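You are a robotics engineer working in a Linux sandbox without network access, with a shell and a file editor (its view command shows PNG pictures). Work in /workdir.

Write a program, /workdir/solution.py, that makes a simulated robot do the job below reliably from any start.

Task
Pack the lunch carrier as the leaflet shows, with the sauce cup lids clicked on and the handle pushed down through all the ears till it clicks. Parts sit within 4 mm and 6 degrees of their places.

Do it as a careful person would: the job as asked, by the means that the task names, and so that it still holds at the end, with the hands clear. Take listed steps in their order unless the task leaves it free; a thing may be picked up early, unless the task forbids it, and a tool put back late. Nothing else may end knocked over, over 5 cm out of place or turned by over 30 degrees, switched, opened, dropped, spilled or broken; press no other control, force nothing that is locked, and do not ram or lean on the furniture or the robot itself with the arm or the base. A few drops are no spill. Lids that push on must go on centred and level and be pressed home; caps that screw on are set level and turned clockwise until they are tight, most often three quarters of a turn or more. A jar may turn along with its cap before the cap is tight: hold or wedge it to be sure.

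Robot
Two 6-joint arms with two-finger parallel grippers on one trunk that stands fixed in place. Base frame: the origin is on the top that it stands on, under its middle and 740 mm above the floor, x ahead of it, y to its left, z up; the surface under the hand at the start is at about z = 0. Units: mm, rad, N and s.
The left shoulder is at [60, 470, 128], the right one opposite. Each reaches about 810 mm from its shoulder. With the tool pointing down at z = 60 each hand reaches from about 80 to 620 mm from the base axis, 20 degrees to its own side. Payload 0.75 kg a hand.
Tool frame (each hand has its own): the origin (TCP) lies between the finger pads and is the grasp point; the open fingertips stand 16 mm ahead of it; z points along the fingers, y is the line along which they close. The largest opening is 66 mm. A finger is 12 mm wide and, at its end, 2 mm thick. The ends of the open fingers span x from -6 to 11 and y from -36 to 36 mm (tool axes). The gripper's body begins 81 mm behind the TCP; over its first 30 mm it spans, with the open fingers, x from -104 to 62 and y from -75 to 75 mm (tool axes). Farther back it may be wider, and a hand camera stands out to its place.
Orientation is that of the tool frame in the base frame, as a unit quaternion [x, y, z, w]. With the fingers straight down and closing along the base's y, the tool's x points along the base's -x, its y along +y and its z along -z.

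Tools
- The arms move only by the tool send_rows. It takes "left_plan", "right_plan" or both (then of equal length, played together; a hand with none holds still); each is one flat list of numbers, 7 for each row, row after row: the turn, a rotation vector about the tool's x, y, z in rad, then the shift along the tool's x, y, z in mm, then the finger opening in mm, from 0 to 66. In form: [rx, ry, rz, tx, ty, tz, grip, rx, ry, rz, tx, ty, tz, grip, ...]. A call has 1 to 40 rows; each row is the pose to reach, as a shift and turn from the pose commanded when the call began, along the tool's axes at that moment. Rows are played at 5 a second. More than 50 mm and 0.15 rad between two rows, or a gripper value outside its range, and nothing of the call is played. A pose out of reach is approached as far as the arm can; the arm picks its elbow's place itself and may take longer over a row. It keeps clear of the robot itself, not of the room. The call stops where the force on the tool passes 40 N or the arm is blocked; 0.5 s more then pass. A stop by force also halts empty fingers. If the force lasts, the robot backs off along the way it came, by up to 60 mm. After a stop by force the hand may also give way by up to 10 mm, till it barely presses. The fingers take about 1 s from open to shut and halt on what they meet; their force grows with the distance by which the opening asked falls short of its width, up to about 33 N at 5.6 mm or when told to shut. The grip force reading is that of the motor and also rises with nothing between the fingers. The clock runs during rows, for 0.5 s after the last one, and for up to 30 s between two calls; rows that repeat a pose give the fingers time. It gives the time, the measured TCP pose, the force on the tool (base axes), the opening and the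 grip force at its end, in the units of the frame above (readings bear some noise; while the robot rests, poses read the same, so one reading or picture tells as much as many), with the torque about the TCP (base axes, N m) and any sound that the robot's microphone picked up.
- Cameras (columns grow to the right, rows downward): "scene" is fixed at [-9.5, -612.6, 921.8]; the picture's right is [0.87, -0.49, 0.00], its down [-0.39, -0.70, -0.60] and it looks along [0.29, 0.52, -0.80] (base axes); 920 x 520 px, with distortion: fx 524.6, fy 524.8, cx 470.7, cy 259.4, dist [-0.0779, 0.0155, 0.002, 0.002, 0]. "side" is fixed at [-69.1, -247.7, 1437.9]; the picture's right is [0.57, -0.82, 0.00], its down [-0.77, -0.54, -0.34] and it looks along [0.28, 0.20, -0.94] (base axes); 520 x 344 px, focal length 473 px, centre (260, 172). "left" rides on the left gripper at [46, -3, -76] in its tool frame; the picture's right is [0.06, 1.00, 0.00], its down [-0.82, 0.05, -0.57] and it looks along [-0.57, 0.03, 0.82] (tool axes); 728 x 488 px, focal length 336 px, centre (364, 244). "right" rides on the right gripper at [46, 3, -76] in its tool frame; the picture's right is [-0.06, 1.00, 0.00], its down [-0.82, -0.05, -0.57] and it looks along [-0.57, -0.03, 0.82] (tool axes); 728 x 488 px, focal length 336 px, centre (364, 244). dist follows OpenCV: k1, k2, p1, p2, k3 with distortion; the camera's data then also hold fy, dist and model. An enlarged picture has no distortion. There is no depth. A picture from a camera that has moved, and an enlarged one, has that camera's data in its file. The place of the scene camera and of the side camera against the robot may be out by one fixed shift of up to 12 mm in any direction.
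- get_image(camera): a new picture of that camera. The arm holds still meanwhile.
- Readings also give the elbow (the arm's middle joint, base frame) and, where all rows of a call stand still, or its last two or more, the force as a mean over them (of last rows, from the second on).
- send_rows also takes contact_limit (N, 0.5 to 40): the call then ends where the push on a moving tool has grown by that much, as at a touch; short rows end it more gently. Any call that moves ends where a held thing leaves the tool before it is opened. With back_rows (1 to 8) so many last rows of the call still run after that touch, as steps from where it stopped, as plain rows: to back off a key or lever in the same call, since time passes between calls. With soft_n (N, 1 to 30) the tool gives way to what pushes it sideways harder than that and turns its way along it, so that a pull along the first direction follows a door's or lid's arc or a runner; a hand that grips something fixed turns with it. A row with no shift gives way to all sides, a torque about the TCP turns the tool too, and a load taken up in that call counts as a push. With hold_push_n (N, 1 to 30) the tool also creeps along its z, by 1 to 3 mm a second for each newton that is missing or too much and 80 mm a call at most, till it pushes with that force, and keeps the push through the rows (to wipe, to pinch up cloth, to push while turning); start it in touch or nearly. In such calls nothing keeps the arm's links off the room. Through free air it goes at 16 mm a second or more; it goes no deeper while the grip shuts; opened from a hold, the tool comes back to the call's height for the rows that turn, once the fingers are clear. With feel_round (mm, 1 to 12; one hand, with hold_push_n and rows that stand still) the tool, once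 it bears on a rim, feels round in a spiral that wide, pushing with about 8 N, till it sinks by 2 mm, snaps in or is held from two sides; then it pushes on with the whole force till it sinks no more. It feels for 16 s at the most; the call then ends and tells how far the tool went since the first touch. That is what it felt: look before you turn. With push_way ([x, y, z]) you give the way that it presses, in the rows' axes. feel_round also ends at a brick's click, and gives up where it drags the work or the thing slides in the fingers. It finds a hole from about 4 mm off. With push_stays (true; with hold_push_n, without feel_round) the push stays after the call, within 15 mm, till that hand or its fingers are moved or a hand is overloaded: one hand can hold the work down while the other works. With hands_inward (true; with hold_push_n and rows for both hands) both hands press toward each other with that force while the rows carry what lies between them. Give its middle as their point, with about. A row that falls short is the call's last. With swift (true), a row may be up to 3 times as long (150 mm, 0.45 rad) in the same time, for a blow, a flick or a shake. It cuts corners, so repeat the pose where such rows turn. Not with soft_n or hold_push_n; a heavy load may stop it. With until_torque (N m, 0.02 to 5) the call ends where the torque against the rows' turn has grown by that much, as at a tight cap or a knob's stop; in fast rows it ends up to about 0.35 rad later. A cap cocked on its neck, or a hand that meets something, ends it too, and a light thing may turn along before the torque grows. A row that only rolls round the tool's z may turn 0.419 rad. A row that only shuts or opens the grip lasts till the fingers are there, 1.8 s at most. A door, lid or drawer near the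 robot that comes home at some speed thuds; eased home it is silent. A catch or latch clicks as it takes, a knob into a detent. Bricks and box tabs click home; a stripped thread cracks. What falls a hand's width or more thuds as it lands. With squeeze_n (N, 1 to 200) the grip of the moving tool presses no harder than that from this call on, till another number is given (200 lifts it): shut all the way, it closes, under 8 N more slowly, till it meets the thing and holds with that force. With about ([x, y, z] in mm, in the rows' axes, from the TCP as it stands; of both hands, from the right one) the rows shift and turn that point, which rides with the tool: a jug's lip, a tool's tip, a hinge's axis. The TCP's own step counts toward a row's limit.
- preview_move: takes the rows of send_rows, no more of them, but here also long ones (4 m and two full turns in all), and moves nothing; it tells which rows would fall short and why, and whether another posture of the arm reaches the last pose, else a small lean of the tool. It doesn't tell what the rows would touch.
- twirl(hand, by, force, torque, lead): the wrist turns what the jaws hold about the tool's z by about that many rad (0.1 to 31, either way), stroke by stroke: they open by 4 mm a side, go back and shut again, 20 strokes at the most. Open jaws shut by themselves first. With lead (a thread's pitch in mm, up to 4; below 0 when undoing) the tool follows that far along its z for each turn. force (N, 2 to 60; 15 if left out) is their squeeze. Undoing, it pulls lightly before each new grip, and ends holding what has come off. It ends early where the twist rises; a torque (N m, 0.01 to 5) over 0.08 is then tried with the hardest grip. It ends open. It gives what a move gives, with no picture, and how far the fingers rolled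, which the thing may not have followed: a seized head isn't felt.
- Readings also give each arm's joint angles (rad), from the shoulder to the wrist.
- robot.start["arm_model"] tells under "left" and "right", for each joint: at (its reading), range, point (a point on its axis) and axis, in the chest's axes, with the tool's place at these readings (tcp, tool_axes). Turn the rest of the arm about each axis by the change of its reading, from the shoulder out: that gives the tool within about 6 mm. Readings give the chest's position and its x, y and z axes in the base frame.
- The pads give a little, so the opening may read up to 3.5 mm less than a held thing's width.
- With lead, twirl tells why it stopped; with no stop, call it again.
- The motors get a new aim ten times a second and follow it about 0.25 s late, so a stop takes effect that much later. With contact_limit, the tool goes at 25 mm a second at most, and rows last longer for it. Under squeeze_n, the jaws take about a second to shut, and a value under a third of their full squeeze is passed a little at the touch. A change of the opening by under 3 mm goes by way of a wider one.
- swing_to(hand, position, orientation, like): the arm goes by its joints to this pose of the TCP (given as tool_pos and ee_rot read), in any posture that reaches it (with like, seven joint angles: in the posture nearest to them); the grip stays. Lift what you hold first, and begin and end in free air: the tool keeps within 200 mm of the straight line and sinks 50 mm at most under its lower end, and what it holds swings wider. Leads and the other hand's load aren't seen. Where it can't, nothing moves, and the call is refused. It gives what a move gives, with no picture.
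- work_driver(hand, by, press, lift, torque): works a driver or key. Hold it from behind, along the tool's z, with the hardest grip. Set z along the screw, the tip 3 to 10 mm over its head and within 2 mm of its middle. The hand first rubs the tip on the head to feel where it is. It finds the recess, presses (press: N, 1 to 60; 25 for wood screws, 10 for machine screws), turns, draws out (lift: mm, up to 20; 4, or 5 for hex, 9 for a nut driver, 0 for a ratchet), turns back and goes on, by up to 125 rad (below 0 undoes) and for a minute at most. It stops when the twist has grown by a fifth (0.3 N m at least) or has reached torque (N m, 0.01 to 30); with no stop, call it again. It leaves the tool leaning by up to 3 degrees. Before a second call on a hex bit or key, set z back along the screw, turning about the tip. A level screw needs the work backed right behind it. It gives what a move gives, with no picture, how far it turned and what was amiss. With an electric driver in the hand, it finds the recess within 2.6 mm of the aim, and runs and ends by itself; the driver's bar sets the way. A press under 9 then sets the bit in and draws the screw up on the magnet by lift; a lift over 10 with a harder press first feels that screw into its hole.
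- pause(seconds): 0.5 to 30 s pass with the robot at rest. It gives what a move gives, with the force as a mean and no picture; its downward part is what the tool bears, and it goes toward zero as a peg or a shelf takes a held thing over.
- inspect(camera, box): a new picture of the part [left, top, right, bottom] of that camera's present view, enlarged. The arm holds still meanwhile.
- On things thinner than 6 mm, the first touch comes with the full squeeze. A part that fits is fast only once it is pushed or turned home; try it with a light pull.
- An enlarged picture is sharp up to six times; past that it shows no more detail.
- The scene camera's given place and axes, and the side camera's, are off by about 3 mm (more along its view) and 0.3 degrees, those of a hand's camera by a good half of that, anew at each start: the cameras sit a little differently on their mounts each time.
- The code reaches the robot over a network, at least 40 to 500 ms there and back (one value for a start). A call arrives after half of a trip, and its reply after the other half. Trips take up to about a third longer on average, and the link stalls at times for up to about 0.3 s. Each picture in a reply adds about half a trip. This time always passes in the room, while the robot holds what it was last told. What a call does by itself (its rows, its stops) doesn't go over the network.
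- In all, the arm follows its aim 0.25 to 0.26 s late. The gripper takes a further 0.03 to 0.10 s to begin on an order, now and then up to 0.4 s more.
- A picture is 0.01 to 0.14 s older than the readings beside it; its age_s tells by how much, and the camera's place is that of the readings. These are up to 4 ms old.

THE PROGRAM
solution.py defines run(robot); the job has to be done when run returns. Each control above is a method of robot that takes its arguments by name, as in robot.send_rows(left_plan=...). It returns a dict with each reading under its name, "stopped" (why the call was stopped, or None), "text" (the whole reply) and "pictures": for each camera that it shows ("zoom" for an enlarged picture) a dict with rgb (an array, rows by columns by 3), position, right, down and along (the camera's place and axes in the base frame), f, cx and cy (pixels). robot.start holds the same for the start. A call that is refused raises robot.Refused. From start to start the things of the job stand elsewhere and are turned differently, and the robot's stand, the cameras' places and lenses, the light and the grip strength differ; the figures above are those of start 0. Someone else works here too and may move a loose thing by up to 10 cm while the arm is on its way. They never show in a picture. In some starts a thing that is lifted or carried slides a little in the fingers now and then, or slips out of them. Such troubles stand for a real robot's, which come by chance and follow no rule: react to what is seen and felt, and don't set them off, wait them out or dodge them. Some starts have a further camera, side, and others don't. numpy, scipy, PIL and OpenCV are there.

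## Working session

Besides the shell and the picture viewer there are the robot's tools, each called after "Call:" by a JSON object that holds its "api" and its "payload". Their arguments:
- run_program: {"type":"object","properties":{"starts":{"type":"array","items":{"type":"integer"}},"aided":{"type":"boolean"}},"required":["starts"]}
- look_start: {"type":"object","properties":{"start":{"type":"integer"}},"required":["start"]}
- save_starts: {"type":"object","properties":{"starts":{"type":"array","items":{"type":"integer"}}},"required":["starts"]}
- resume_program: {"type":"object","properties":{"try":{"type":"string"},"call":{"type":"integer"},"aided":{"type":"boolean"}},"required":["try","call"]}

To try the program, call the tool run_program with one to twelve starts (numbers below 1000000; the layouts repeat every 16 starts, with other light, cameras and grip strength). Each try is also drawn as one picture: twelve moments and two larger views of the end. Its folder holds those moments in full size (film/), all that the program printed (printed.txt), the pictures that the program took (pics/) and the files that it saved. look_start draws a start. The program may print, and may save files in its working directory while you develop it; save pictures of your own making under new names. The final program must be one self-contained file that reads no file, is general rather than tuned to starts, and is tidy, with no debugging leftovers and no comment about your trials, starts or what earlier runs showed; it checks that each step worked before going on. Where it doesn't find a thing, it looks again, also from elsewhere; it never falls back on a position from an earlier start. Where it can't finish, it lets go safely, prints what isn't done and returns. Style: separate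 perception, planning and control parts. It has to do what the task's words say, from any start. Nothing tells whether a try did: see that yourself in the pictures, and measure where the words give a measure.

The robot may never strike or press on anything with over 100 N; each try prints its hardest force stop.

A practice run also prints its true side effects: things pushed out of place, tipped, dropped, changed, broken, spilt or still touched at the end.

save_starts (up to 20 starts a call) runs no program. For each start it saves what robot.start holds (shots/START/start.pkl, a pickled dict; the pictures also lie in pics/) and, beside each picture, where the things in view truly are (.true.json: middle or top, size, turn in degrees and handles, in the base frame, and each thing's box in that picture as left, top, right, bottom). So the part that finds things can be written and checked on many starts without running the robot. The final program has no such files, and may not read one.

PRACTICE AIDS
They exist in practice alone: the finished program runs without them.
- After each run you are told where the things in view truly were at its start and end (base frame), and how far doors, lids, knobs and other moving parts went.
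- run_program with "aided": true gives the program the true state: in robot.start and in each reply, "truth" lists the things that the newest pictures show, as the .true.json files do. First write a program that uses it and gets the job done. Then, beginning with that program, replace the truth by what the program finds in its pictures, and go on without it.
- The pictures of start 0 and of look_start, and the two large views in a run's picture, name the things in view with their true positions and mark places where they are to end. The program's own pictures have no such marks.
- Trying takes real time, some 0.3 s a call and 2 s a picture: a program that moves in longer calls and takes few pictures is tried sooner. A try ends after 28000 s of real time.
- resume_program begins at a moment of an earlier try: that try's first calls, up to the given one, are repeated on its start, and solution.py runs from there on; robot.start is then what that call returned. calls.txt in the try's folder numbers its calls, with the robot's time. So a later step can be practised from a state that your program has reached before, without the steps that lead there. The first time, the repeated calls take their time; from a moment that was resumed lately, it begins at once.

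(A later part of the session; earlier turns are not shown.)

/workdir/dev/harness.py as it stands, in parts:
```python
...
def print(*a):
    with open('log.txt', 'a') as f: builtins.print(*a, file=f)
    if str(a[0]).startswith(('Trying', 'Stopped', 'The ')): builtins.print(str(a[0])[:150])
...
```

Call:
{"api": "run_program", "payload": {"starts": [4,5,13,7,9,10], "aided": true}}

```text
start 4: the program ran to its end; ended at 773 s after 383 calls; force stops 0; side effects: none; picture: runs/015_start4/film.png
truly, at the start (base frame, mm): teal tin middle [243.0, -42.0, 26.0], turned -76.0 degrees; cream tin middle [219.0, 134.0, 26.0], turned 91.0 degrees; yellow tin middle [426.0, 83.0, 26.0], turned 68.0 degrees; tin lid middle [485.0, -368.0, 17.0], turned -55.0 degrees; sauce cup middle [328.0, 353.0, 16.0], turned 160.0 degrees; spring roll middle [283.0, -377.0, 13.0], turned 29.0 degrees; sauce cup middle [358.0, 279.0, 16.0], turned 91.0 degrees; spring roll middle [303.0, -227.0, 17.0], turned 109.0 degrees; sauce cup lid middle [487.0, 298.0, 6.0], turned -100.0 degrees; sauce cup lid middle [173.0, 264.0, 6.0], turned -145.0 degrees; carrier handle middle [426.0, -125.0, 107.0], turned -113.0 degrees; handle holder middle [429.0, -126.0, 25.0], turned -113.0 degrees; square dish middle [266.0, -257.0, 4.0], turned -87.0 degrees; leaflet middle [652.0, 253.0, 133.0], turned -87.0 degrees
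truly, at the end (base frame, mm): teal tin middle [152.0, -23.0, 26.0], turned 167.0 degrees; cream tin middle [153.0, -25.0, 72.0], turned 168.0 degrees; yellow tin middle [152.0, -24.0, 118.0], turned -12.0 degrees; tin lid middle [151.0, -24.0, 155.0], turned 7.0 degrees; sauce cup middle [158.0, 4.0, 23.0], turned 104.0 degrees; spring roll middle [156.0, -1.0, 66.0], turned 167.0 degrees; sauce cup middle [147.0, -51.0, 23.0], turned 33.0 degrees; spring roll middle [147.0, -48.0, 66.0], turned 168.0 degrees; sauce cup lid middle [147.0, -51.0, 36.0], turned -104.0 degrees; sauce cup lid middle [158.0, 4.0, 36.0], turned 173.0 degrees; carrier handle middle [426.0, -125.0, 107.0], turned -113.0 degrees; square dish middle [266.0, -257.0, 4.0], turned -87.0 degrees
Trying again: the right arm does not reach that far
Trying again: the right arm does not reach that far
Trying again: the right arm does not reach that far
Trying again: the right arm does not reach that far
Trying again: the right arm does not reach that far
Trying again: the right arm does not reach that far
Trying again: the right arm does not reach that far
Trying again: the right arm does not reach that far
Trying again: the right arm does not reach that far
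Trying again: the right arm does not reach that far
Trying again: the right arm does not reach that far
Trying again: the right arm does not reach that far
Trying again: the right arm does not reach that far
Trying again: the right arm does not reach that far
Stopped: the right arm does not reach that far. Not done: carrier handle.
sur 1 2 3 4 5 6 7 8 9 10 11 rec 11 rec 11 rec 11 rec 11 rec 11 rec 11 rec 11 rec 11 rec 11 rec 11 rec 11 rec 11 rec 11 rec 11 | calls 383 real 946

start 5: the program ran to its end; ended at 1279 s after 806 calls; force stops 0; side effects: none; picture: runs/015_start5/film.png
truly, at the start (base frame, mm): teal tin middle [286.0, -76.0, 26.0], turned -85.0 degrees; cream tin middle [167.0, 138.0, 26.0], turned -5.0 degrees; yellow tin middle [353.0, 93.0, 26.0], turned 84.0 degrees; tin lid middle [486.0, -393.0, 17.0], turned 139.0 degrees; sauce cup middle [353.0, 382.0, 16.0], turned -116.0 degrees; spring roll middle [89.0, -227.0, 13.0], turned -120.0 degrees; sauce cup middle [332.0, 238.0, 16.0], turned -103.0 degrees; spring roll middle [125.0, -53.0, 13.0], turned 35.0 degrees; sauce cup lid middle [434.0, 261.0, 6.0], turned -53.0 degrees; sauce cup lid middle [86.0, 321.0, 6.0], turned -21.0 degrees; carrier handle middle [475.0, -168.0, 107.0], turned -79.0 degrees; leaflet middle [625.0, 190.0, 133.0], turned -93.0 degrees; square dish middle [257.0, -245.0, 4.0], turned -90.0 degrees
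truly, at the end (base frame, mm): teal tin middle [234.0, 4.0, 26.0], turned -21.0 degrees; cream tin middle [234.0, 2.0, 72.0], turned -21.0 degrees; yellow tin middle [234.0, 2.0, 118.0], turned 160.0 degrees; tin lid middle [234.0, 3.0, 155.0], turned -169.0 degrees; sauce cup middle [245.0, 30.0, 23.0], turned 149.0 degrees; spring roll middle [226.0, -20.0, 66.0], turned -22.0 degrees; sauce cup middle [225.0, -22.0, 23.0], turned 151.0 degrees; spring roll middle [242.0, 23.0, 66.0], turned 158.0 degrees; sauce cup lid middle [225.0, -22.0, 36.0], turned -90.0 degrees; carrier handle middle [520.0, -206.0, 12.0], turned -161.0 degrees; square dish middle [257.0, -245.0, 4.0], turned -90.0 degrees; handle holder middle [477.0, -168.0, 25.0], turned -79.0 degrees
Trying again: the sauce cup is not to be seen
Trying again: stopped in row 10 (left hand): the held thing left the tool; the commanded pose is now the measured one
Trying again: the left arm does not reach that far
Trying again: the left arm does not reach that far
Trying again: the left arm does not reach that far
Trying again: the carrier handle is not to be seen
Trying again: not to be seen: carrier handle
Trying again: not to be seen: carrier handle
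Trying again: not to be seen: carrier handle
Trying again: not to be seen: carrier handle
Trying again: not to be seen: carrier handle
Trying again: not to be seen: carrier handle
Trying again: not to be seen: carrier handle
Trying again: not to be seen: carrier handle
Stopped: not to be seen: carrier handle. Not done: carrier handle.
sur 1 2 rec sur 2 rec sur 2 3 4 5 6 7 8 9 10 11 rec 11 rec 11 rec 11 rec sur rec sur rec sur rec sur rec sur rec sur rec sur rec sur rec sur | calls 806 real 1672

start 13: the program ran to its end; ended at 836 s after 432 calls; force stops 0; side effects: none; picture: runs/015_start13/film.png
truly, at the start (base frame, mm): teal tin middle [230.0, -63.0, 26.0], turned 143.0 degrees; cream tin middle [293.0, 119.0, 26.0], turned 96.0 degrees; yellow tin middle [453.0, 68.0, 26.0], turned -104.0 degrees; tin lid middle [522.0, -352.0, 17.0], turned -52.0 degrees; sauce cup middle [283.0, 382.0, 16.0], turned -135.0 degrees; spring roll middle [57.0, -104.0, 13.0], turned 44.0 degrees; sauce cup middle [325.0, 237.0, 16.0], turned -6.0 degrees; spring roll middle [382.0, -359.0, 13.0], turned 74.0 degrees; sauce cup lid middle [433.0, 391.0, 6.0], turned 147.0 degrees; sauce cup lid middle [73.0, 257.0, 6.0], turned 23.0 degrees; carrier handle middle [438.0, -151.0, 107.0], turned -82.0 degrees; leaflet middle [651.0, 231.0, 133.0], turned -87.0 degrees; square dish middle [257.0, -245.0, 4.0], turned -90.0 degrees
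truly, at the end (base frame, mm): teal tin middle [194.0, -20.0, 26.0], turned 163.0 degrees; cream tin middle [194.0, -21.0, 72.0], turned 162.0 degrees; yellow tin middle [194.0, -21.0, 118.0], turned 163.0 degrees; tin lid middle [194.0, -19.0, 155.0], turned 6.0 degrees; sauce cup middle [202.0, 7.0, 23.0], turned 132.0 degrees; spring roll middle [203.0, 1.0, 66.0], turned 162.0 degrees; sauce cup middle [186.0, -47.0, 23.0], turned 6.0 degrees; spring roll middle [187.0, -44.0, 66.0], turned 162.0 degrees; sauce cup lid middle [186.0, -47.0, 36.0], turned 55.0 degrees; sauce cup lid middle [202.0, 7.0, 36.0], turned 5.0 degrees; carrier handle middle [194.0, -20.0, 117.0], turned -17.0 degrees; square dish middle [257.0, -245.0, 4.0], turned -90.0 degrees; handle holder middle [440.0, -150.0, 25.0], turned -82.0 degrees
Trying again: stopped in row 6 (right hand): the held thing left the tool; the commanded pose is now the measured one
sur 1 2 3 4 5 6 7 7 rec 7 8 9 10 11 | calls 432 real 1075

start 7: the program ran to its end; ended at 1517 s after 746 calls; force stops 0; side effects: none; picture: runs/015_start7/film.png
truly, at the start (base frame, mm): teal tin middle [181.0, -75.0, 26.0], turned -28.0 degrees; cream tin middle [163.0, 140.0, 26.0], turned -172.0 degrees; yellow tin middle [379.0, 122.0, 26.0], turned -89.0 degrees; tin lid middle [536.0, -386.0, 17.0], turned 61.0 degrees; sauce cup middle [316.0, 261.0, 16.0], turned -121.0 degrees; spring roll middle [82.0, -263.0, 13.0], turned -4.0 degrees; sauce cup middle [479.0, 290.0, 16.0], turned 86.0 degrees; spring roll middle [277.0, -279.0, 17.0], turned -41.0 degrees; sauce cup lid middle [400.0, 293.0, 6.0], turned -108.0 degrees; sauce cup lid middle [202.0, 343.0, 6.0], turned -83.0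 degrees; carrier handle middle [425.0, -159.0, 107.0], turned -88.0 degrees; square dish middle [278.0, -259.0, 4.0], turned -82.0 degrees; leaflet middle [660.0, 143.0, 133.0], turned -92.0 degrees
truly, at the end (base frame, mm): teal tin middle [236.0, -11.0, 26.0], turned -21.0 degrees; cream tin middle [236.0, -13.0, 72.0], turned 159.0 degrees; yellow tin middle [236.0, -14.0, 118.0], turned -21.0 degrees; tin lid middle [236.0, -13.0, 155.0], turned 113.0 degrees; sauce cup middle [246.0, 14.0, 23.0], turned 144.0 degrees; spring roll middle [227.0, -35.0, 66.0], turned -21.0 degrees; sauce cup middle [226.0, -37.0, 23.0], turned -25.0 degrees; spring roll middle [245.0, 9.0, 66.0], turned -23.0 degrees; sauce cup lid middle [246.0, 14.0, 36.0], turned 158.0 degrees; sauce cup lid middle [226.0, -37.0, 36.0], turned -149.0 degrees; carrier handle middle [415.0, -197.0, 102.0], turned -95.0 degrees; square dish middle [278.0, -259.0, 4.0], turned -82.0 degrees; handle holder middle [426.0, -163.0, 25.0], turned -89.0 degrees
Trying again: stopped in row 6 (right hand): the held thing left the tool; the commanded pose is now the measured one
Trying again: the left arm does not reach that far
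Trying again: the left arm does not reach that far
Trying again: the carrier handle is not to be seen
Trying again: the left arm does not reach that far
Trying again: the left arm does not reach that far
Trying again: the left arm does not reach that far
Trying again: the left arm does not reach that far
Trying again: the left arm does not reach that far
Trying again: the left arm does not reach that far
Trying again: the left arm does not reach that far
Trying again: the left arm does not reach that far
Trying again: the left arm does not reach that far
Trying again: the left arm does not reach that far
Stopped: the left arm does not reach that far. Not done: carrier handle.
sur 1 2 3 4 5 6 7 8 8 rec 8 9 10 11 rec 11 rec 11 rec sur 11 rec 11 rec 11 rec 11 rec 11 rec 11 rec 11 rec 11 rec 11 rec 11 rec 11 | calls 746 real 1973

start 9: the program ran to its end; ended at 1306 s after 766 calls; force stops 0; side effects: none; picture: runs/015_start9/film.png
truly, at the start (base frame, mm): teal tin middle [225.0, -68.0, 26.0], turned -90.0 degrees; cream tin middle [181.0, 121.0, 26.0], turned -98.0 degrees; yellow tin middle [446.0, 74.0, 26.0], turned -147.0 degrees; tin lid middle [534.0, -383.0, 17.0], turned 112.0 degrees; sauce cup middle [163.0, 253.0, 16.0], turned -60.0 degrees; spring roll middle [293.0, -272.0, 17.0], turned -165.0 degrees; sauce cup middle [318.0, 309.0, 16.0], turned -116.0 degrees; spring roll middle [110.0, -197.0, 13.0], turned -152.0 degrees; sauce cup lid middle [236.0, 401.0, 6.0], turned 123.0 degrees; sauce cup lid middle [445.0, 218.0, 6.0], turned 153.0 degrees; carrier handle middle [427.0, -184.0, 107.0], turned -103.0 degrees; square dish middle [260.0, -229.0, 4.0], turned -81.0 degrees; handle holder middle [429.0,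 -185.0, 25.0], turned -103.0 degrees
truly, at the end (base frame, mm): teal tin middle [239.0, -26.0, 26.0], turned 157.0 degrees; cream tin middle [239.0, -23.0, 74.0], turned 159.0 degrees; yellow tin middle [446.0, 74.0, 26.0], turned -147.0 degrees; tin lid middle [534.0, -383.0, 17.0], turned 112.0 degrees; sauce cup middle [227.0, -53.0, 23.0], turned -113.0 degrees; spring roll middle [293.0, -272.0, 17.0], turned -165.0 degrees; sauce cup middle [249.0, -2.0, 23.0], turned 159.0 degrees; spring roll middle [228.0, -47.0, 67.0], turned -19.0 degrees; sauce cup lid middle [227.0, -53.0, 36.0], turned -157.0 degrees; sauce cup lid middle [249.0, -2.0, 36.0], turned 89.0 degrees; carrier handle middle [427.0, -184.0, 107.0], turned -103.0 degrees; square dish middle [260.0, -229.0, 4.0], turned -81.0 degrees; handle holder middle [429.0, -185.0, 25.0], turned -103.0 degrees
Trying again: stopped in row 7 (right hand): the held thing left the tool; the commanded pose is now the measured one
Trying again: the spring roll is not to be seen
Trying again: not to be seen: spring roll
Trying again: not to be seen: spring roll
Trying again: not to be seen: spring roll
Trying again: not to be seen: spring roll
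Trying again: not to be seen: spring roll
Trying again: not to be seen: spring roll
Trying again: not to be seen: spring roll
Trying again: not to be seen: spring roll
Trying again: not to be seen: spring roll
Trying again: not to be seen: spring roll
Trying again: not to be seen: spring roll
Trying again: not to be seen: spring roll
Stopped: not to be seen: spring roll. Not done: cream tin, spring roll, spring roll, yellow tin, tin lid, carrier handle.
The cream tin may not sit right.
sur 1 2 3 4 5 6 7 7 rec 6 rec sur rec sur rec sur rec sur rec sur rec sur rec sur rec sur rec sur rec sur rec sur rec sur rec sur | calls 766 real 1598

start 10: the program ran to its end; ended at 778 s after 421 calls; force stops 0; side effects: none; picture: runs/015_start10/film.png
truly, at the start (base frame, mm): teal tin middle [281.0, -92.0, 26.0], turned -88.0 degrees; cream tin middle [248.0, 104.0, 26.0], turned -73.0 degrees; yellow tin middle [462.0, 57.0, 26.0], turned -98.0 degrees; tin lid middle [415.0, -412.0, 17.0], turned -140.0 degrees; sauce cup middle [413.0, 385.0, 16.0], turned -165.0 degrees; spring roll middle [147.0, -240.0, 13.0], turned 104.0 degrees; sauce cup middle [266.0, 434.0, 16.0], turned -130.0 degrees; spring roll middle [123.0, -130.0, 13.0], turned -102.0 degrees; sauce cup lid middle [480.0, 251.0, 6.0], turned 153.0 degrees; sauce cup lid middle [355.0, 265.0, 6.0], turned -27.0 degrees; carrier handle middle [422.0, -169.0, 107.0], turned -75.0 degrees; square dish middle [257.0, -245.0, 4.0], turned -90.0 degrees; leaflet middle [662.0, 158.0, 133.0], turned -92.0 degrees; handle holder middle [424.0, -168.0, 25.0], turned -75.0 degrees
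truly, at the end (base frame, mm): teal tin middle [196.0, -31.0, 26.0], turned -16.0 degrees; cream tin middle [196.0, -31.0, 72.0], turned -17.0 degrees; yellow tin middle [196.0, -31.0, 118.0], turned 163.0 degrees; tin lid middle [196.0, -30.0, 155.0], turned -82.0 degrees; sauce cup middle [204.0, -5.0, 23.0], turned 104.0 degrees; spring roll middle [189.0, -54.0, 66.0], turned -17.0 degrees; sauce cup middle [188.0, -58.0, 23.0], turned -42.0 degrees; spring roll middle [202.0, -7.0, 66.0], turned -17.0 degrees; sauce cup lid middle [204.0, -5.0, 36.0], turned 122.0 degrees; carrier handle middle [196.0, -31.0, 117.0], turned -17.0 degrees; square dish middle [257.0, -245.0, 4.0], turned -90.0 degrees; handle holder middle [423.0, -168.0, 25.0], turned -75.0 degrees
Trying again: stopped in row 5 (right hand): the held thing left the tool; the commanded pose is now the measured one
Trying again: stopped in row 5 (right hand): the held thing left the tool; the commanded pose is now the measured one
sur 1 2 3 4 5 6 7 7 rec 7 rec 8 9 10 11 | calls 421 real 965
```

```bash
cd /workdir && for s in 13 7 9 10 5; do echo "== $s"; grep -B9 -A3 "left the tool" runs/015_start$s/log.txt | grep -v "fit[0-9]" | cut -c1-200; done
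```

```text
== 13
   go #234 miss [-0.9 -1.  -1.4]
   go #237 miss [-1.3 -0.2 -2.7]
   go #238 miss [0.  1.7 2.4]
   go #239 miss [0.9 0.6 2.8]
   go #240 miss [0.3 0.7 1.8]
   go #241 miss [0.1 0.4 1.5]
   grip #242 right width 29.6 force 7.6
   #243 stopped in row 6 (right hand): the held thing left the tool; the commanded pose is now the measured one
   TROUBLE ('stopped in row 6 (right hand): the held thing left the tool; the commanded pose is now the measured one',) ['home_in', 'settle', 'g', 'go', 'follow', 'play']
Trying again: stopped in row 6 (right hand): the held thing left the tool; the commanded pose is now the measured one
  TRUE teal tin [ 0.6 -1.9 26. ] yaw 1 tilt 0; cream tin [ 0.  0. 72.] yaw 0 tilt 0; sauce cup [  1.5 -28.8  23. ] yaw -30 tilt 0; spring roll [  0.4 -21.8  66. ] yaw -5 tilt 0; sauce cup [ 0.3 26.2 2
  SEEN teal tin [-0.7  0.6 -0. ] yaw 0.6; cream tin [ 0.   0.  46.3] yaw 0.0; sauce cup lid [ -0.7 -27.6  30. ] yaw -89.7; sauce cup lid [-1.5 28.4 30. ] yaw -89.2; sauce cup [ -0.7 -27.6   7. ] yaw -
STEP recover after call 243 t=449 cpu 20
== 7
  SEEN teal tin [-0.3  0.1 -0. ] yaw 0.3; cream tin [ 0.   0.  46.3] yaw 0.0; sauce cup lid [ 0.1 27.3 30. ] yaw -89.1; sauce cup lid [ -0.1 -27.7  30. ] yaw -89.6; sauce cup [ 0.1 27.3  7. ] yaw -89.
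STEP 8 spring roll after call 268 t=457 cpu 21
   go #272 miss [-1.4 -0.  -0.3]
   go #275 miss [ 0.7  0.2 -0.1]
   go #276 miss [ 0.3 -0.5  0.6]
   grip #277 right width 29.2 force 3.8
   #278 stopped in row 6 (right hand): the held thing left the tool; the commanded pose is now the measured one
   TROUBLE ('stopped in row 6 (right hand): the held thing left the tool; the commanded pose is now the measured one',) ['home_in', 'settle', 'g', 'go', 'follow', 'play']
Trying again: stopped in row 6 (right hand): the held thing left the tool; the commanded pose is now the measured one
  TRUE teal tin [ 0.7 -1.9 26. ] yaw 0 tilt 0; cream tin [ 0.  0. 72.] yaw 0 tilt 0; sauce cup [ -0.6 -29.1  23. ] yaw -15 tilt 0; spring roll [-1.7 24.  66. ] yaw 0 tilt 0; sauce cup [ 0.7 26.  23. ]
  SEEN teal tin [-0.3  0.1 -0. ] yaw 0.3; cream tin [ 0.   0.  46.3] yaw 0.0; sauce cup lid [ 0.1 27.3 30. ] yaw -89.1; sauce cup lid [ -0.1 -27.7  30. ] yaw -89.6; sauce cup [ 0.1 27.3  7. ] yaw -89.
STEP recover after call 278 t=472 cpu 22
== 9
   go #273 miss [-1.8 -0.4  1.2]
   go #276 miss [0.2 0.7 3.1]
   go #277 miss [1.2 1.8 2.6]
   go #278 miss [ 0.1 -0.1  1.7]
   go #279 miss [ 0.3 -0.3  1.3]
   grip #280 right width 25.2 force 7.6
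   #281 stopped in row 7 (right hand): the held thing left the tool; the commanded pose is now the measured one
   TROUBLE ('stopped in row 7 (right hand): the held thing left the tool; the commanded pose is now the measured one',) ['home_in', 'settle', 'g', 'go', 'follow', 'play']
Trying again: stopped in row 7 (right hand): the held thing left the tool; the commanded pose is now the measured one
  TRUE teal tin [-1.7  1.5 26. ] yaw 1 tilt 0; cream tin [ 0.  0. 72.] yaw 0 tilt 0; sauce cup [-2.1 30.6 23. ] yaw -89 tilt 0; sauce cup [ -1.1 -25.5  23. ] yaw 3 tilt 0; spring roll [-1.8 35.1 67. ]
  SEEN teal tin [-0.9  0.2 -0. ] yaw 0.6; cream tin [ 0.   0.  46.3] yaw 0.0; sauce cup lid [ -0.2 -26.8  30. ] yaw -89.8; sauce cup lid [-1.  28.8 30. ] yaw -89.5; sauce cup [ -0.2 -26.8   7. ] yaw -
STEP recover after call 281 t=538 cpu 21
== 10
  SEEN teal tin [ 0.   0.3 -0. ] yaw 0.4; cream tin [ 0.   0.  46.3] yaw 0.0; sauce cup lid [ -0.3 -27.5  30. ] yaw -89.2; sauce cup lid [ 0.6 27.6 30. ] yaw -89.2; sauce cup [ -0.3 -27.5   7. ] yaw -
STEP 7 spring roll after call 252 t=462 cpu 20
   go #256 miss [-1.7 -1.3 -0.7]
   go #259 miss [0.2 0.9 0.6]
   go #260 miss [0.9 0.8 0.7]
   grip #261 right width 26.1 force 6.5
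   #262 stopped in row 5 (right hand): the held thing left the tool; the commanded pose is now the measured one
   TROUBLE ('stopped in row 5 (right hand): the held thing left the tool; the commanded pose is now the measured one',) ['home_in', 'settle', 'g', 'go', 'follow', 'play']
Trying again: stopped in row 5 (right hand): the held thing left the tool; the commanded pose is now the measured one
  TRUE teal tin [-0.3  1.  26. ] yaw 1 tilt 0; cream tin [ 0.  0. 72.] yaw 0 tilt 0; sauce cup [-0.2 28.2 23. ] yaw -58 tilt 0; sauce cup [ -0.  -27.2  23. ] yaw -24 tilt 0; spring roll [-2.5 25.4 66.
  SEEN teal tin [ 0.   0.3 -0. ] yaw 0.4; cream tin [ 0.   0.  46.3] yaw 0.0; sauce cup lid [ -0.3 -27.5  30. ] yaw -89.2; sauce cup lid [ 0.6 27.6 30. ] yaw -89.2; sauce cup [ -0.3 -27.5   7. ] yaw -
STEP recover after call 262 t=478 cpu 20
--
  SEEN teal tin [ 0.   0.3 -0. ] yaw 0.4; cream tin [ 0.   0.  46.3] yaw 0.0; sauce cup lid [ -0.3 -27.5  30. ] yaw -89.2; sauce cup lid [ 0.6 27.6 30. ] yaw -89.2; sauce cup [ -0.3 -27.5   7. ] yaw -
STEP 7 spring roll after call 268 t=485 cpu 21
   go #272 miss [1.5 0.8 5.2]
   go #275 miss [-0.4  0.2  0.7]
   go #276 miss [-0.3 -0.1  1.3]
   grip #277 right width 28.2 force 8.0
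   #278 stopped in row 5 (right hand): the held thing left the tool; the commanded pose is now the measured one
   TROUBLE ('stopped in row 5 (right hand): the held thing left the tool; the commanded pose is now the measured one',) ['home_in', 'settle', 'g', 'go', 'follow', 'play']
Trying again: stopped in row 5 (right hand): the held thing left the tool; the commanded pose is now the measured one
  TRUE teal tin [-0.3  1.  26. ] yaw 1 tilt 0; cream tin [ 0.  0. 72.] yaw 0 tilt 0; sauce cup [-0.2 28.2 23. ] yaw -58 tilt 0; sauce cup [ -0.  -27.2  23. ] yaw -24 tilt 0; spring roll [-2.2 27.6 66.
  SEEN teal tin [ 0.   0.3 -0. ] yaw 0.4; cream tin [ 0.   0.  46.3] yaw 0.0; sauce cup lid [ -0.3 -27.5  30. ] yaw -89.2; sauce cup lid [ 0.6 27.6 30. ] yaw -89.2; sauce cup [ -0.3 -27.5   7. ] yaw -
STEP recover after call 278 t=501 cpu 21
== 5
  SEEN teal tin [ 0.  0. -0.] yaw 0.0
STEP 2 sauce cup after call 110 t=158 cpu 19
   go #117 miss [ 0.6 -0.2  2.1]
   go #120 miss [ 0.6 -0.  -0.1]
   go #121 miss [0.3 0.3 0.3]
   grip #122 left width 43.5 force 9.0
   #123 stopped in row 10 (left hand): the held thing left the tool; the commanded pose is now the measured one
   TROUBLE ('stopped in row 10 (left hand): the held thing left the tool; the commanded pose is now the measured one',) ['bring', 'carry', 'g', 'go', 'follow', 'play']
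Trying again: stopped in row 10 (left hand): the held thing left the tool; the commanded pose is now the measured one
  TRUE teal tin [ 0.  0. 26.] yaw 0 tilt 0
  SEEN teal tin [ 0.  0. -0.] yaw 0.0
STEP recover after call 123 t=187 cpu 19
```

```bash
cd /workdir && for s in 4 5 7; do echo "== $s"; grep "TROUBLE" runs/015_start$s/log.txt | cut -c1-200 | uniq -c | head -8; done; cat dev/ev.py dev/sl.py
```

```text
== 4
     15    TROUBLE ('the right arm does not reach that far',) ['advance', 'advance', 'pack', 'take_hold', 'face', 'best']
== 5
      1    TROUBLE ('the sauce cup is not to be seen',) ['work', 'advance', 'advance', 'pack', 'take_hold', 'find']
      1    TROUBLE ('stopped in row 10 (left hand): the held thing left the tool; the commanded pose is now the measured one',) ['bring', 'carry', 'g', 'go', 'follow', 'play']
      3    TROUBLE ('the left arm does not reach that far',) ['advance', 'pack', 'push_in', 'measure_handle', 'travel', 'route']
      1    TROUBLE ('the carrier handle is not to be seen',) ['work', 'advance', 'advance', 'pack', 'take_hold', 'find']
      9    TROUBLE ('not to be seen: carrier handle',) ['run', 'work', 'work', 'advance', 'advance', 'survey']
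== 7
      1    TROUBLE ('stopped in row 6 (right hand): the held thing left the tool; the commanded pose is now the measured one',) ['home_in', 'settle', 'g', 'go', 'follow', 'play']
      2    TROUBLE ('the left arm does not reach that far',) ['advance', 'pack', 'push_in', 'measure_handle', 'travel', 'route']
      1    TROUBLE ('the carrier handle is not to be seen',) ['work', 'advance', 'advance', 'pack', 'take_hold', 'find']
     11    TROUBLE ('the left arm does not reach that far',) ['advance', 'pack', 'push_in', 'measure_handle', 'travel', 'route']
# events: things moving while not near a closed hand; in-hand slides
exec(open('dev/base.py').read())
for run in sys.argv[1:]:
  for d in sorted(glob.glob('runs/%s*' % run)):
    L = pickle.load(open(d + '/log.pkl', 'rb'))['log']; prev = None; print(d)
    for n, name, kw, r in L:
        if 'time' not in r or not r.get('truth'): continue
        tr = r['truth']
        if r.get('stopped'): print('  #%d t=%.0f' % (n, r['time']), r['stopped'][:70], [l for l in r['text'].split('\n') if 'heard' in l])
        if prev:
            for t in tr:
                old = [p for p in prev if p['name'] == t['name']]
                if len(old) < len([p for p in tr if p['name'] == t['name']]): continue
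                if t['name'] in ('sauce cup', 'sauce cup lid', 'spring roll') and len(old) < 2: continue
                o = min(old, key=lambda p: np.linalg.norm(np.subtract(p['centre'], t['centre'])))
                dd = np.linalg.norm(np.subtract(o['centre'], t['centre']))
                near = min(np.linalg.norm(np.subtract(r[s + '_tool_pos'], t['centre'])) for s in ('left', 'right'))
                if dd > 6 and near > 95: print('  #%d t=%.0f %s %s -> %s hand %.0f' % (n, r['time'], t['name'], o['centre'], t['centre'], near))
        keep = [p for p in (prev or []) if len([t for t in tr if t['name'] == p['name']]) < len([t for t in prev if t['name'] == p['name']])]
        prev = tr + keep
exec(open('dev/base.py').read())
for run in sys.argv[1:]:
  for d in sorted(glob.glob('runs/%s*' % run)):
    L = pickle.load(open(d + '/log.pkl', 'rb'))['log']; prev = {}; out = []
    for n, name, kw, r in L:
        if name != 'send_rows' or not r.get('truth'): continue
        for s in ('left', 'right'):
            if r[s + '_grip_force'] < 5: prev.pop(s, None); continue
            T = Pose(r[s + '_tool_pos'], Rotation.from_quat(r[s + '_ee_rot']).as_matrix())
            c = [t for t in r['truth'] if s not in prev or t['name'] == prev[s][0]]
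            if not c: continue
            t = min(c, key=lambda t: np.linalg.norm(T.inv @ t['centre'] - (0, 0, 12)))
            now = (t['name'], T.inv @ t['centre'], t['tilt'], T.p)
            if s in prev and (np.linalg.norm(now[1] - prev[s][1]) > (2.2 if np.linalg.norm(now[3] - prev[s][3]) < 80 else 12) or abs(now[2] - prev[s][2]) > 2):
                out.append('#%d %s d=%s tilt %d->%d' % (n, t['name'], (now[1] - prev[s][1]).round(1), prev[s][2], now[2]))
            prev[s] = now
    print(d[5:], '; '.join(out))
```

```bash
cd /workdir && cat > dev/rolls.py <<'E'
import sys,glob,re
name=sys.argv[2] if len(sys.argv)>2 else 'spring roll'
for d in sorted(glob.glob('runs/%s*'%sys.argv[1])):
    print(d); step=None
    for l in open(d+'/log.txt'):
        if l.startswith('STEP'): step=l.split(' after')[0][5:]; call=l.split('call ')[1].split()[0]
        if step and (step.endswith(name) or step=='recover') and l.startswith(('  TRUE','  SEEN')):
            x=[p.strip().replace(name,'') for p in l[7:].split(';') if p.strip().startswith(name+' [')]
            if x and (step!='recover' or last): print('  ',step[:3],call,l[2:6],' | '.join(x))
            if l.startswith('  SEEN'): last=step!='recover'
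        elif l.startswith('  SEEN'): last=False
E
python3 dev/rolls.py 015; awk '/^STEP 7/{c++} c==1' runs/015_start10/log.txt | cut -c1-170 | head -50
```

```text
runs/015_start10
   7 s 222 TRUE  [-2.5 25.4 66. ] yaw 0 tilt 0
   7 s 222 SEEN  [-2.9 25.3 53.3] yaw -1.8
   7 s 252 TRUE  [-2.5 25.4 66. ] yaw 0 tilt 0
   7 s 252 SEEN  [-2.7 25.1 53.3] yaw -0.8
   rec 262 TRUE  [-2.2 27.6 66. ] yaw 0 tilt 0
   rec 262 SEEN  [-2.9 27.1 53.3] yaw -1.1
   7 s 268 TRUE  [-2.2 27.6 66. ] yaw 0 tilt 0
   7 s 268 SEEN  [-2.9 26.9 53.3] yaw -0.4
   rec 278 TRUE  [-1.3 24.7 66. ] yaw 0 tilt 0
   rec 278 SEEN  [-2.2 25.4 53.3] yaw -1.4
   8 s 284 TRUE  [  0. -24.  66.] yaw 0 tilt 0 |  [-1.3 24.7 66. ] yaw 0 tilt 0
   8 s 284 SEEN  [-2.1 25.3 53.3] yaw -1.3 |  [ -0.5 -23.2  53.3] yaw -0.5
runs/015_start13
   7 s 197 TRUE  [  0.4 -21.8  66. ] yaw -5 tilt 0
   7 s 197 SEEN  [-1.  21.7 53.3] yaw -5.8
   7 s 230 TRUE  [  0.4 -21.8  66. ] yaw -5 tilt 0
   7 s 230 SEEN  [-0.5 21.6 53.3] yaw -5.8
   rec 243 TRUE  [ -1.5 -22.4  66. ] yaw -4 tilt 0
   rec 243 SEEN  [-0.7 23.2 53.3] yaw -4.7
   7 s 249 TRUE  [ -1.8 -23.7  66. ] yaw 0 tilt 0
   7 s 249 SEEN  [ 0.7 24.1 53.3] yaw -1.1
   8 s 269 TRUE  [ -1.8 -23.7  66. ] yaw 0 tilt 0 |  [-0.4 24.  66. ] yaw 0 tilt 0
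   8 s 269 SEEN  [ 0.7 24.2 53.3] yaw -1.3 |  [ -0.6 -23.6  53.3] yaw -1.0
runs/015_start4
   7 s 206 TRUE  [  2.1 -24.1  66. ] yaw -1 tilt 0
   7 s 206 SEEN  [-2.2 24.3 53.3] yaw -1.4
   8 s 236 TRUE  [  2.1 -24.1  66. ] yaw -1 tilt 0 |  [ 1.1 23.7 66. ] yaw 0 tilt 0
   8 s 236 SEEN  [-2.  24.2 53.3] yaw -1.4 |  [ -0.9 -23.6  53.3] yaw -0.3
runs/015_start5
   7 s 295 TRUE  [-0.1 22.5 66. ] yaw -1 tilt 0
   7 s 295 SEEN  [-1.4 22.7 53.3] yaw -1.9
   8 s 327 TRUE  [ -0.5 -23.8  66. ] yaw -1 tilt 0 |  [-0.1 22.5 66. ] yaw -1 tilt 0
   8 s 327 SEEN  [-1.2 22.6 53.3] yaw -1.9 |  [ -1.1 -23.5  53.3] yaw -0.4
runs/015_start7
   7 s 201 TRUE  [ -0.5 -23.8  66. ] yaw -2 tilt 0
   7 s 201 SEEN  [ 1.8 24.3 53.3] yaw -1.7
   8 s 239 TRUE  [-1.7 24.  66. ] yaw 0 tilt 0 |  [ -0.5 -23.8  66. ] yaw -2 tilt 0
   8 s 239 SEEN  [ 2.  24.4 53.3] yaw -1.8 |  [  3.2 -23.8  53.3] yaw -0.2
   8 s 268 TRUE  [-1.7 24.  66. ] yaw 0 tilt 0 |  [ -0.5 -23.8  66. ] yaw -2 tilt 0
   8 s 268 SEEN  [ 2.  24.4 53.3] yaw -1.8 |  [  3.  -24.   53.3] yaw -0.0
   rec 278 TRUE  [-2.1 24.9 66. ] yaw 0 tilt 0 |  [ -0.9 -22.8  66. ] yaw -2 tilt 0
   rec 278 SEEN  [ 2.1 24.3 53.3] yaw -2.2 |  [  3.3 -24.3  53.3] yaw -0.0
   8 s 284 TRUE  [ 0.5 23.8 66. ] yaw 0 tilt 0 |  [ -0.5 -23.8  66. ] yaw -2 tilt 0
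   8 s 284 SEEN  [ 2.  24.4 53.3] yaw -2.0 |  [  1.4 -24.1  53.3] yaw 0.9
runs/015_start9
   7 s 236 TRUE  [-1.8 35.1 67. ] yaw 1 tilt 42
   7 s 236 SEEN  [-2.1 34.7 53.3] yaw -1.2
   7 s 269 TRUE  [-1.8 35.1 67. ] yaw 1 tilt 42
   7 s 269 SEEN  [-1.7 35.3 53.3] yaw 0.4
   rec 281 TRUE  [ 1.2 26.8 67. ] yaw 2 tilt 42
   rec 281 SEEN  [-0.4 26.7 53.3] yaw 0.5
STEP 7 spring roll after call 222 t=408 cpu 19
   fit97 Roll v1 share 0.99 moved [ 0.3 -0.2  0. ] [ 0.  -0.   0.2] -> [ 114.9 -127.7    0. ]
   go #229 miss [-1.9  1.6  1.1]
   fit98 Roll v1 share 0.99 moved [ 0.1 -0.2  0. ] [ 0.   0.  -0.1] -> [ 115.  -127.9    0. ]
   fit99 Roll v2 share 0.99 moved [-0.   0.1  0. ] [0. 0. 0.] -> [ 115.  -127.9    0. ]
   go #232 miss [-1.7  0.2 -0.6]
   go #233 miss [0.5 0.4 0.6]
   grip #234 right width 29.8 force 9.7
   go #235 miss [ 0.2 -0.9 -0.5] held [ -39.9 -140.2   -8.8] yaw 95.5 tilt [0.1 0.3] F [1.0, -0.5, -5.3] 
   fit100 Roll v2 share 0.76 moved [ 0.2 -0.   0.1] [0.  0.1 0. ] -> [ 1.9 -0.  24.3]
   fit101 Roll v2 share 0.71 moved [ 0.4 -0.3 -0. ] [1.1 1.  0.4] -> [ 2.2 -0.3 24.2]
   fit102 Roll v2 share 0.86 moved [ 0.2 -3.3 -0.4] [15.9 -0.2  0.2] -> [ 2.  -3.3 23.9]
   fit103 Tin v2 share 0.95 moved [0.1 0.5 0. ] [-0.  -0.  -0.2] -> [188.7 -28.9  46.3]
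   go #241 miss [-0.2 -0.8 -0.9] held [-0.1  0.9 47.1] yaw -0.5 tilt [ 0.1 -0.1] F [1.8, 1.6, 3.3] 
   go #242 miss [-0.5  0.5 -0.5] held [ 0.7 -0.3 22.7] yaw -0.2 tilt [-0.  -0.2] F [0.9, 1.7, 3.6] 
   fit104 PackedRoll v2 share 0.71 moved [-0.1 -0.   0.1] [-0.  0. -0.] -> [ 1.8 -0.1 24.4]
   fit105 PackedRoll v2 share 0.64 moved [-0.1  0.4  0.2] [ 0.   0.5 -0.1] -> [ 1.8  0.4 24.5]
   fit106 PackedRoll v2 share 0.63 moved [ 1.4  0.6 -2.6] [1.4 6.5 1. ] -> [ 3.3  0.6 21.8]
   go #246 miss [-0.   0.3  1.1] held [ 0.9 -0.6 15.3] yaw -0.2 tilt [-0.  -0.1] F [0.3, 1.0, 2.4] 
   grip #247 right width 33.8 force 0.0
   go #248 miss [-0.1  0.8 -2.8]
   fit107 Tin v2 share 0.96 moved [ 0.  -0.2 -0. ] [-0.   0.   0.5] -> [188.7 -29.2  46.3]
   fit108 PackedRoll v2 share 0.79 moved [-1.7  1.2 -0. ] [ 0.   0.  -1.7] -> [193.2  -4.1  53.3]
   fit109 Tin v2 share 0.97 moved [-0.1 -0.1 -0.1] [-0.2  0.1  0. ] -> [188.6 -29.3  46.2]
  TRUE teal tin [-0.3  1.  26. ] yaw 1 tilt 0; cream tin [ 0.  0. 72.] yaw 0 tilt 0; sauce cup [-0.2 28.2 23. ] yaw -58 tilt 0; sauce cup [ -0.  -27.2  23. ] yaw -24 tilt
  SEEN teal tin [ 0.   0.3 -0. ] yaw 0.4; cream tin [ 0.   0.  46.3] yaw 0.0; sauce cup lid [ -0.3 -27.5  30. ] yaw -89.2; sauce cup lid [ 0.6 27.6 30. ] yaw -89.2; sauce
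```

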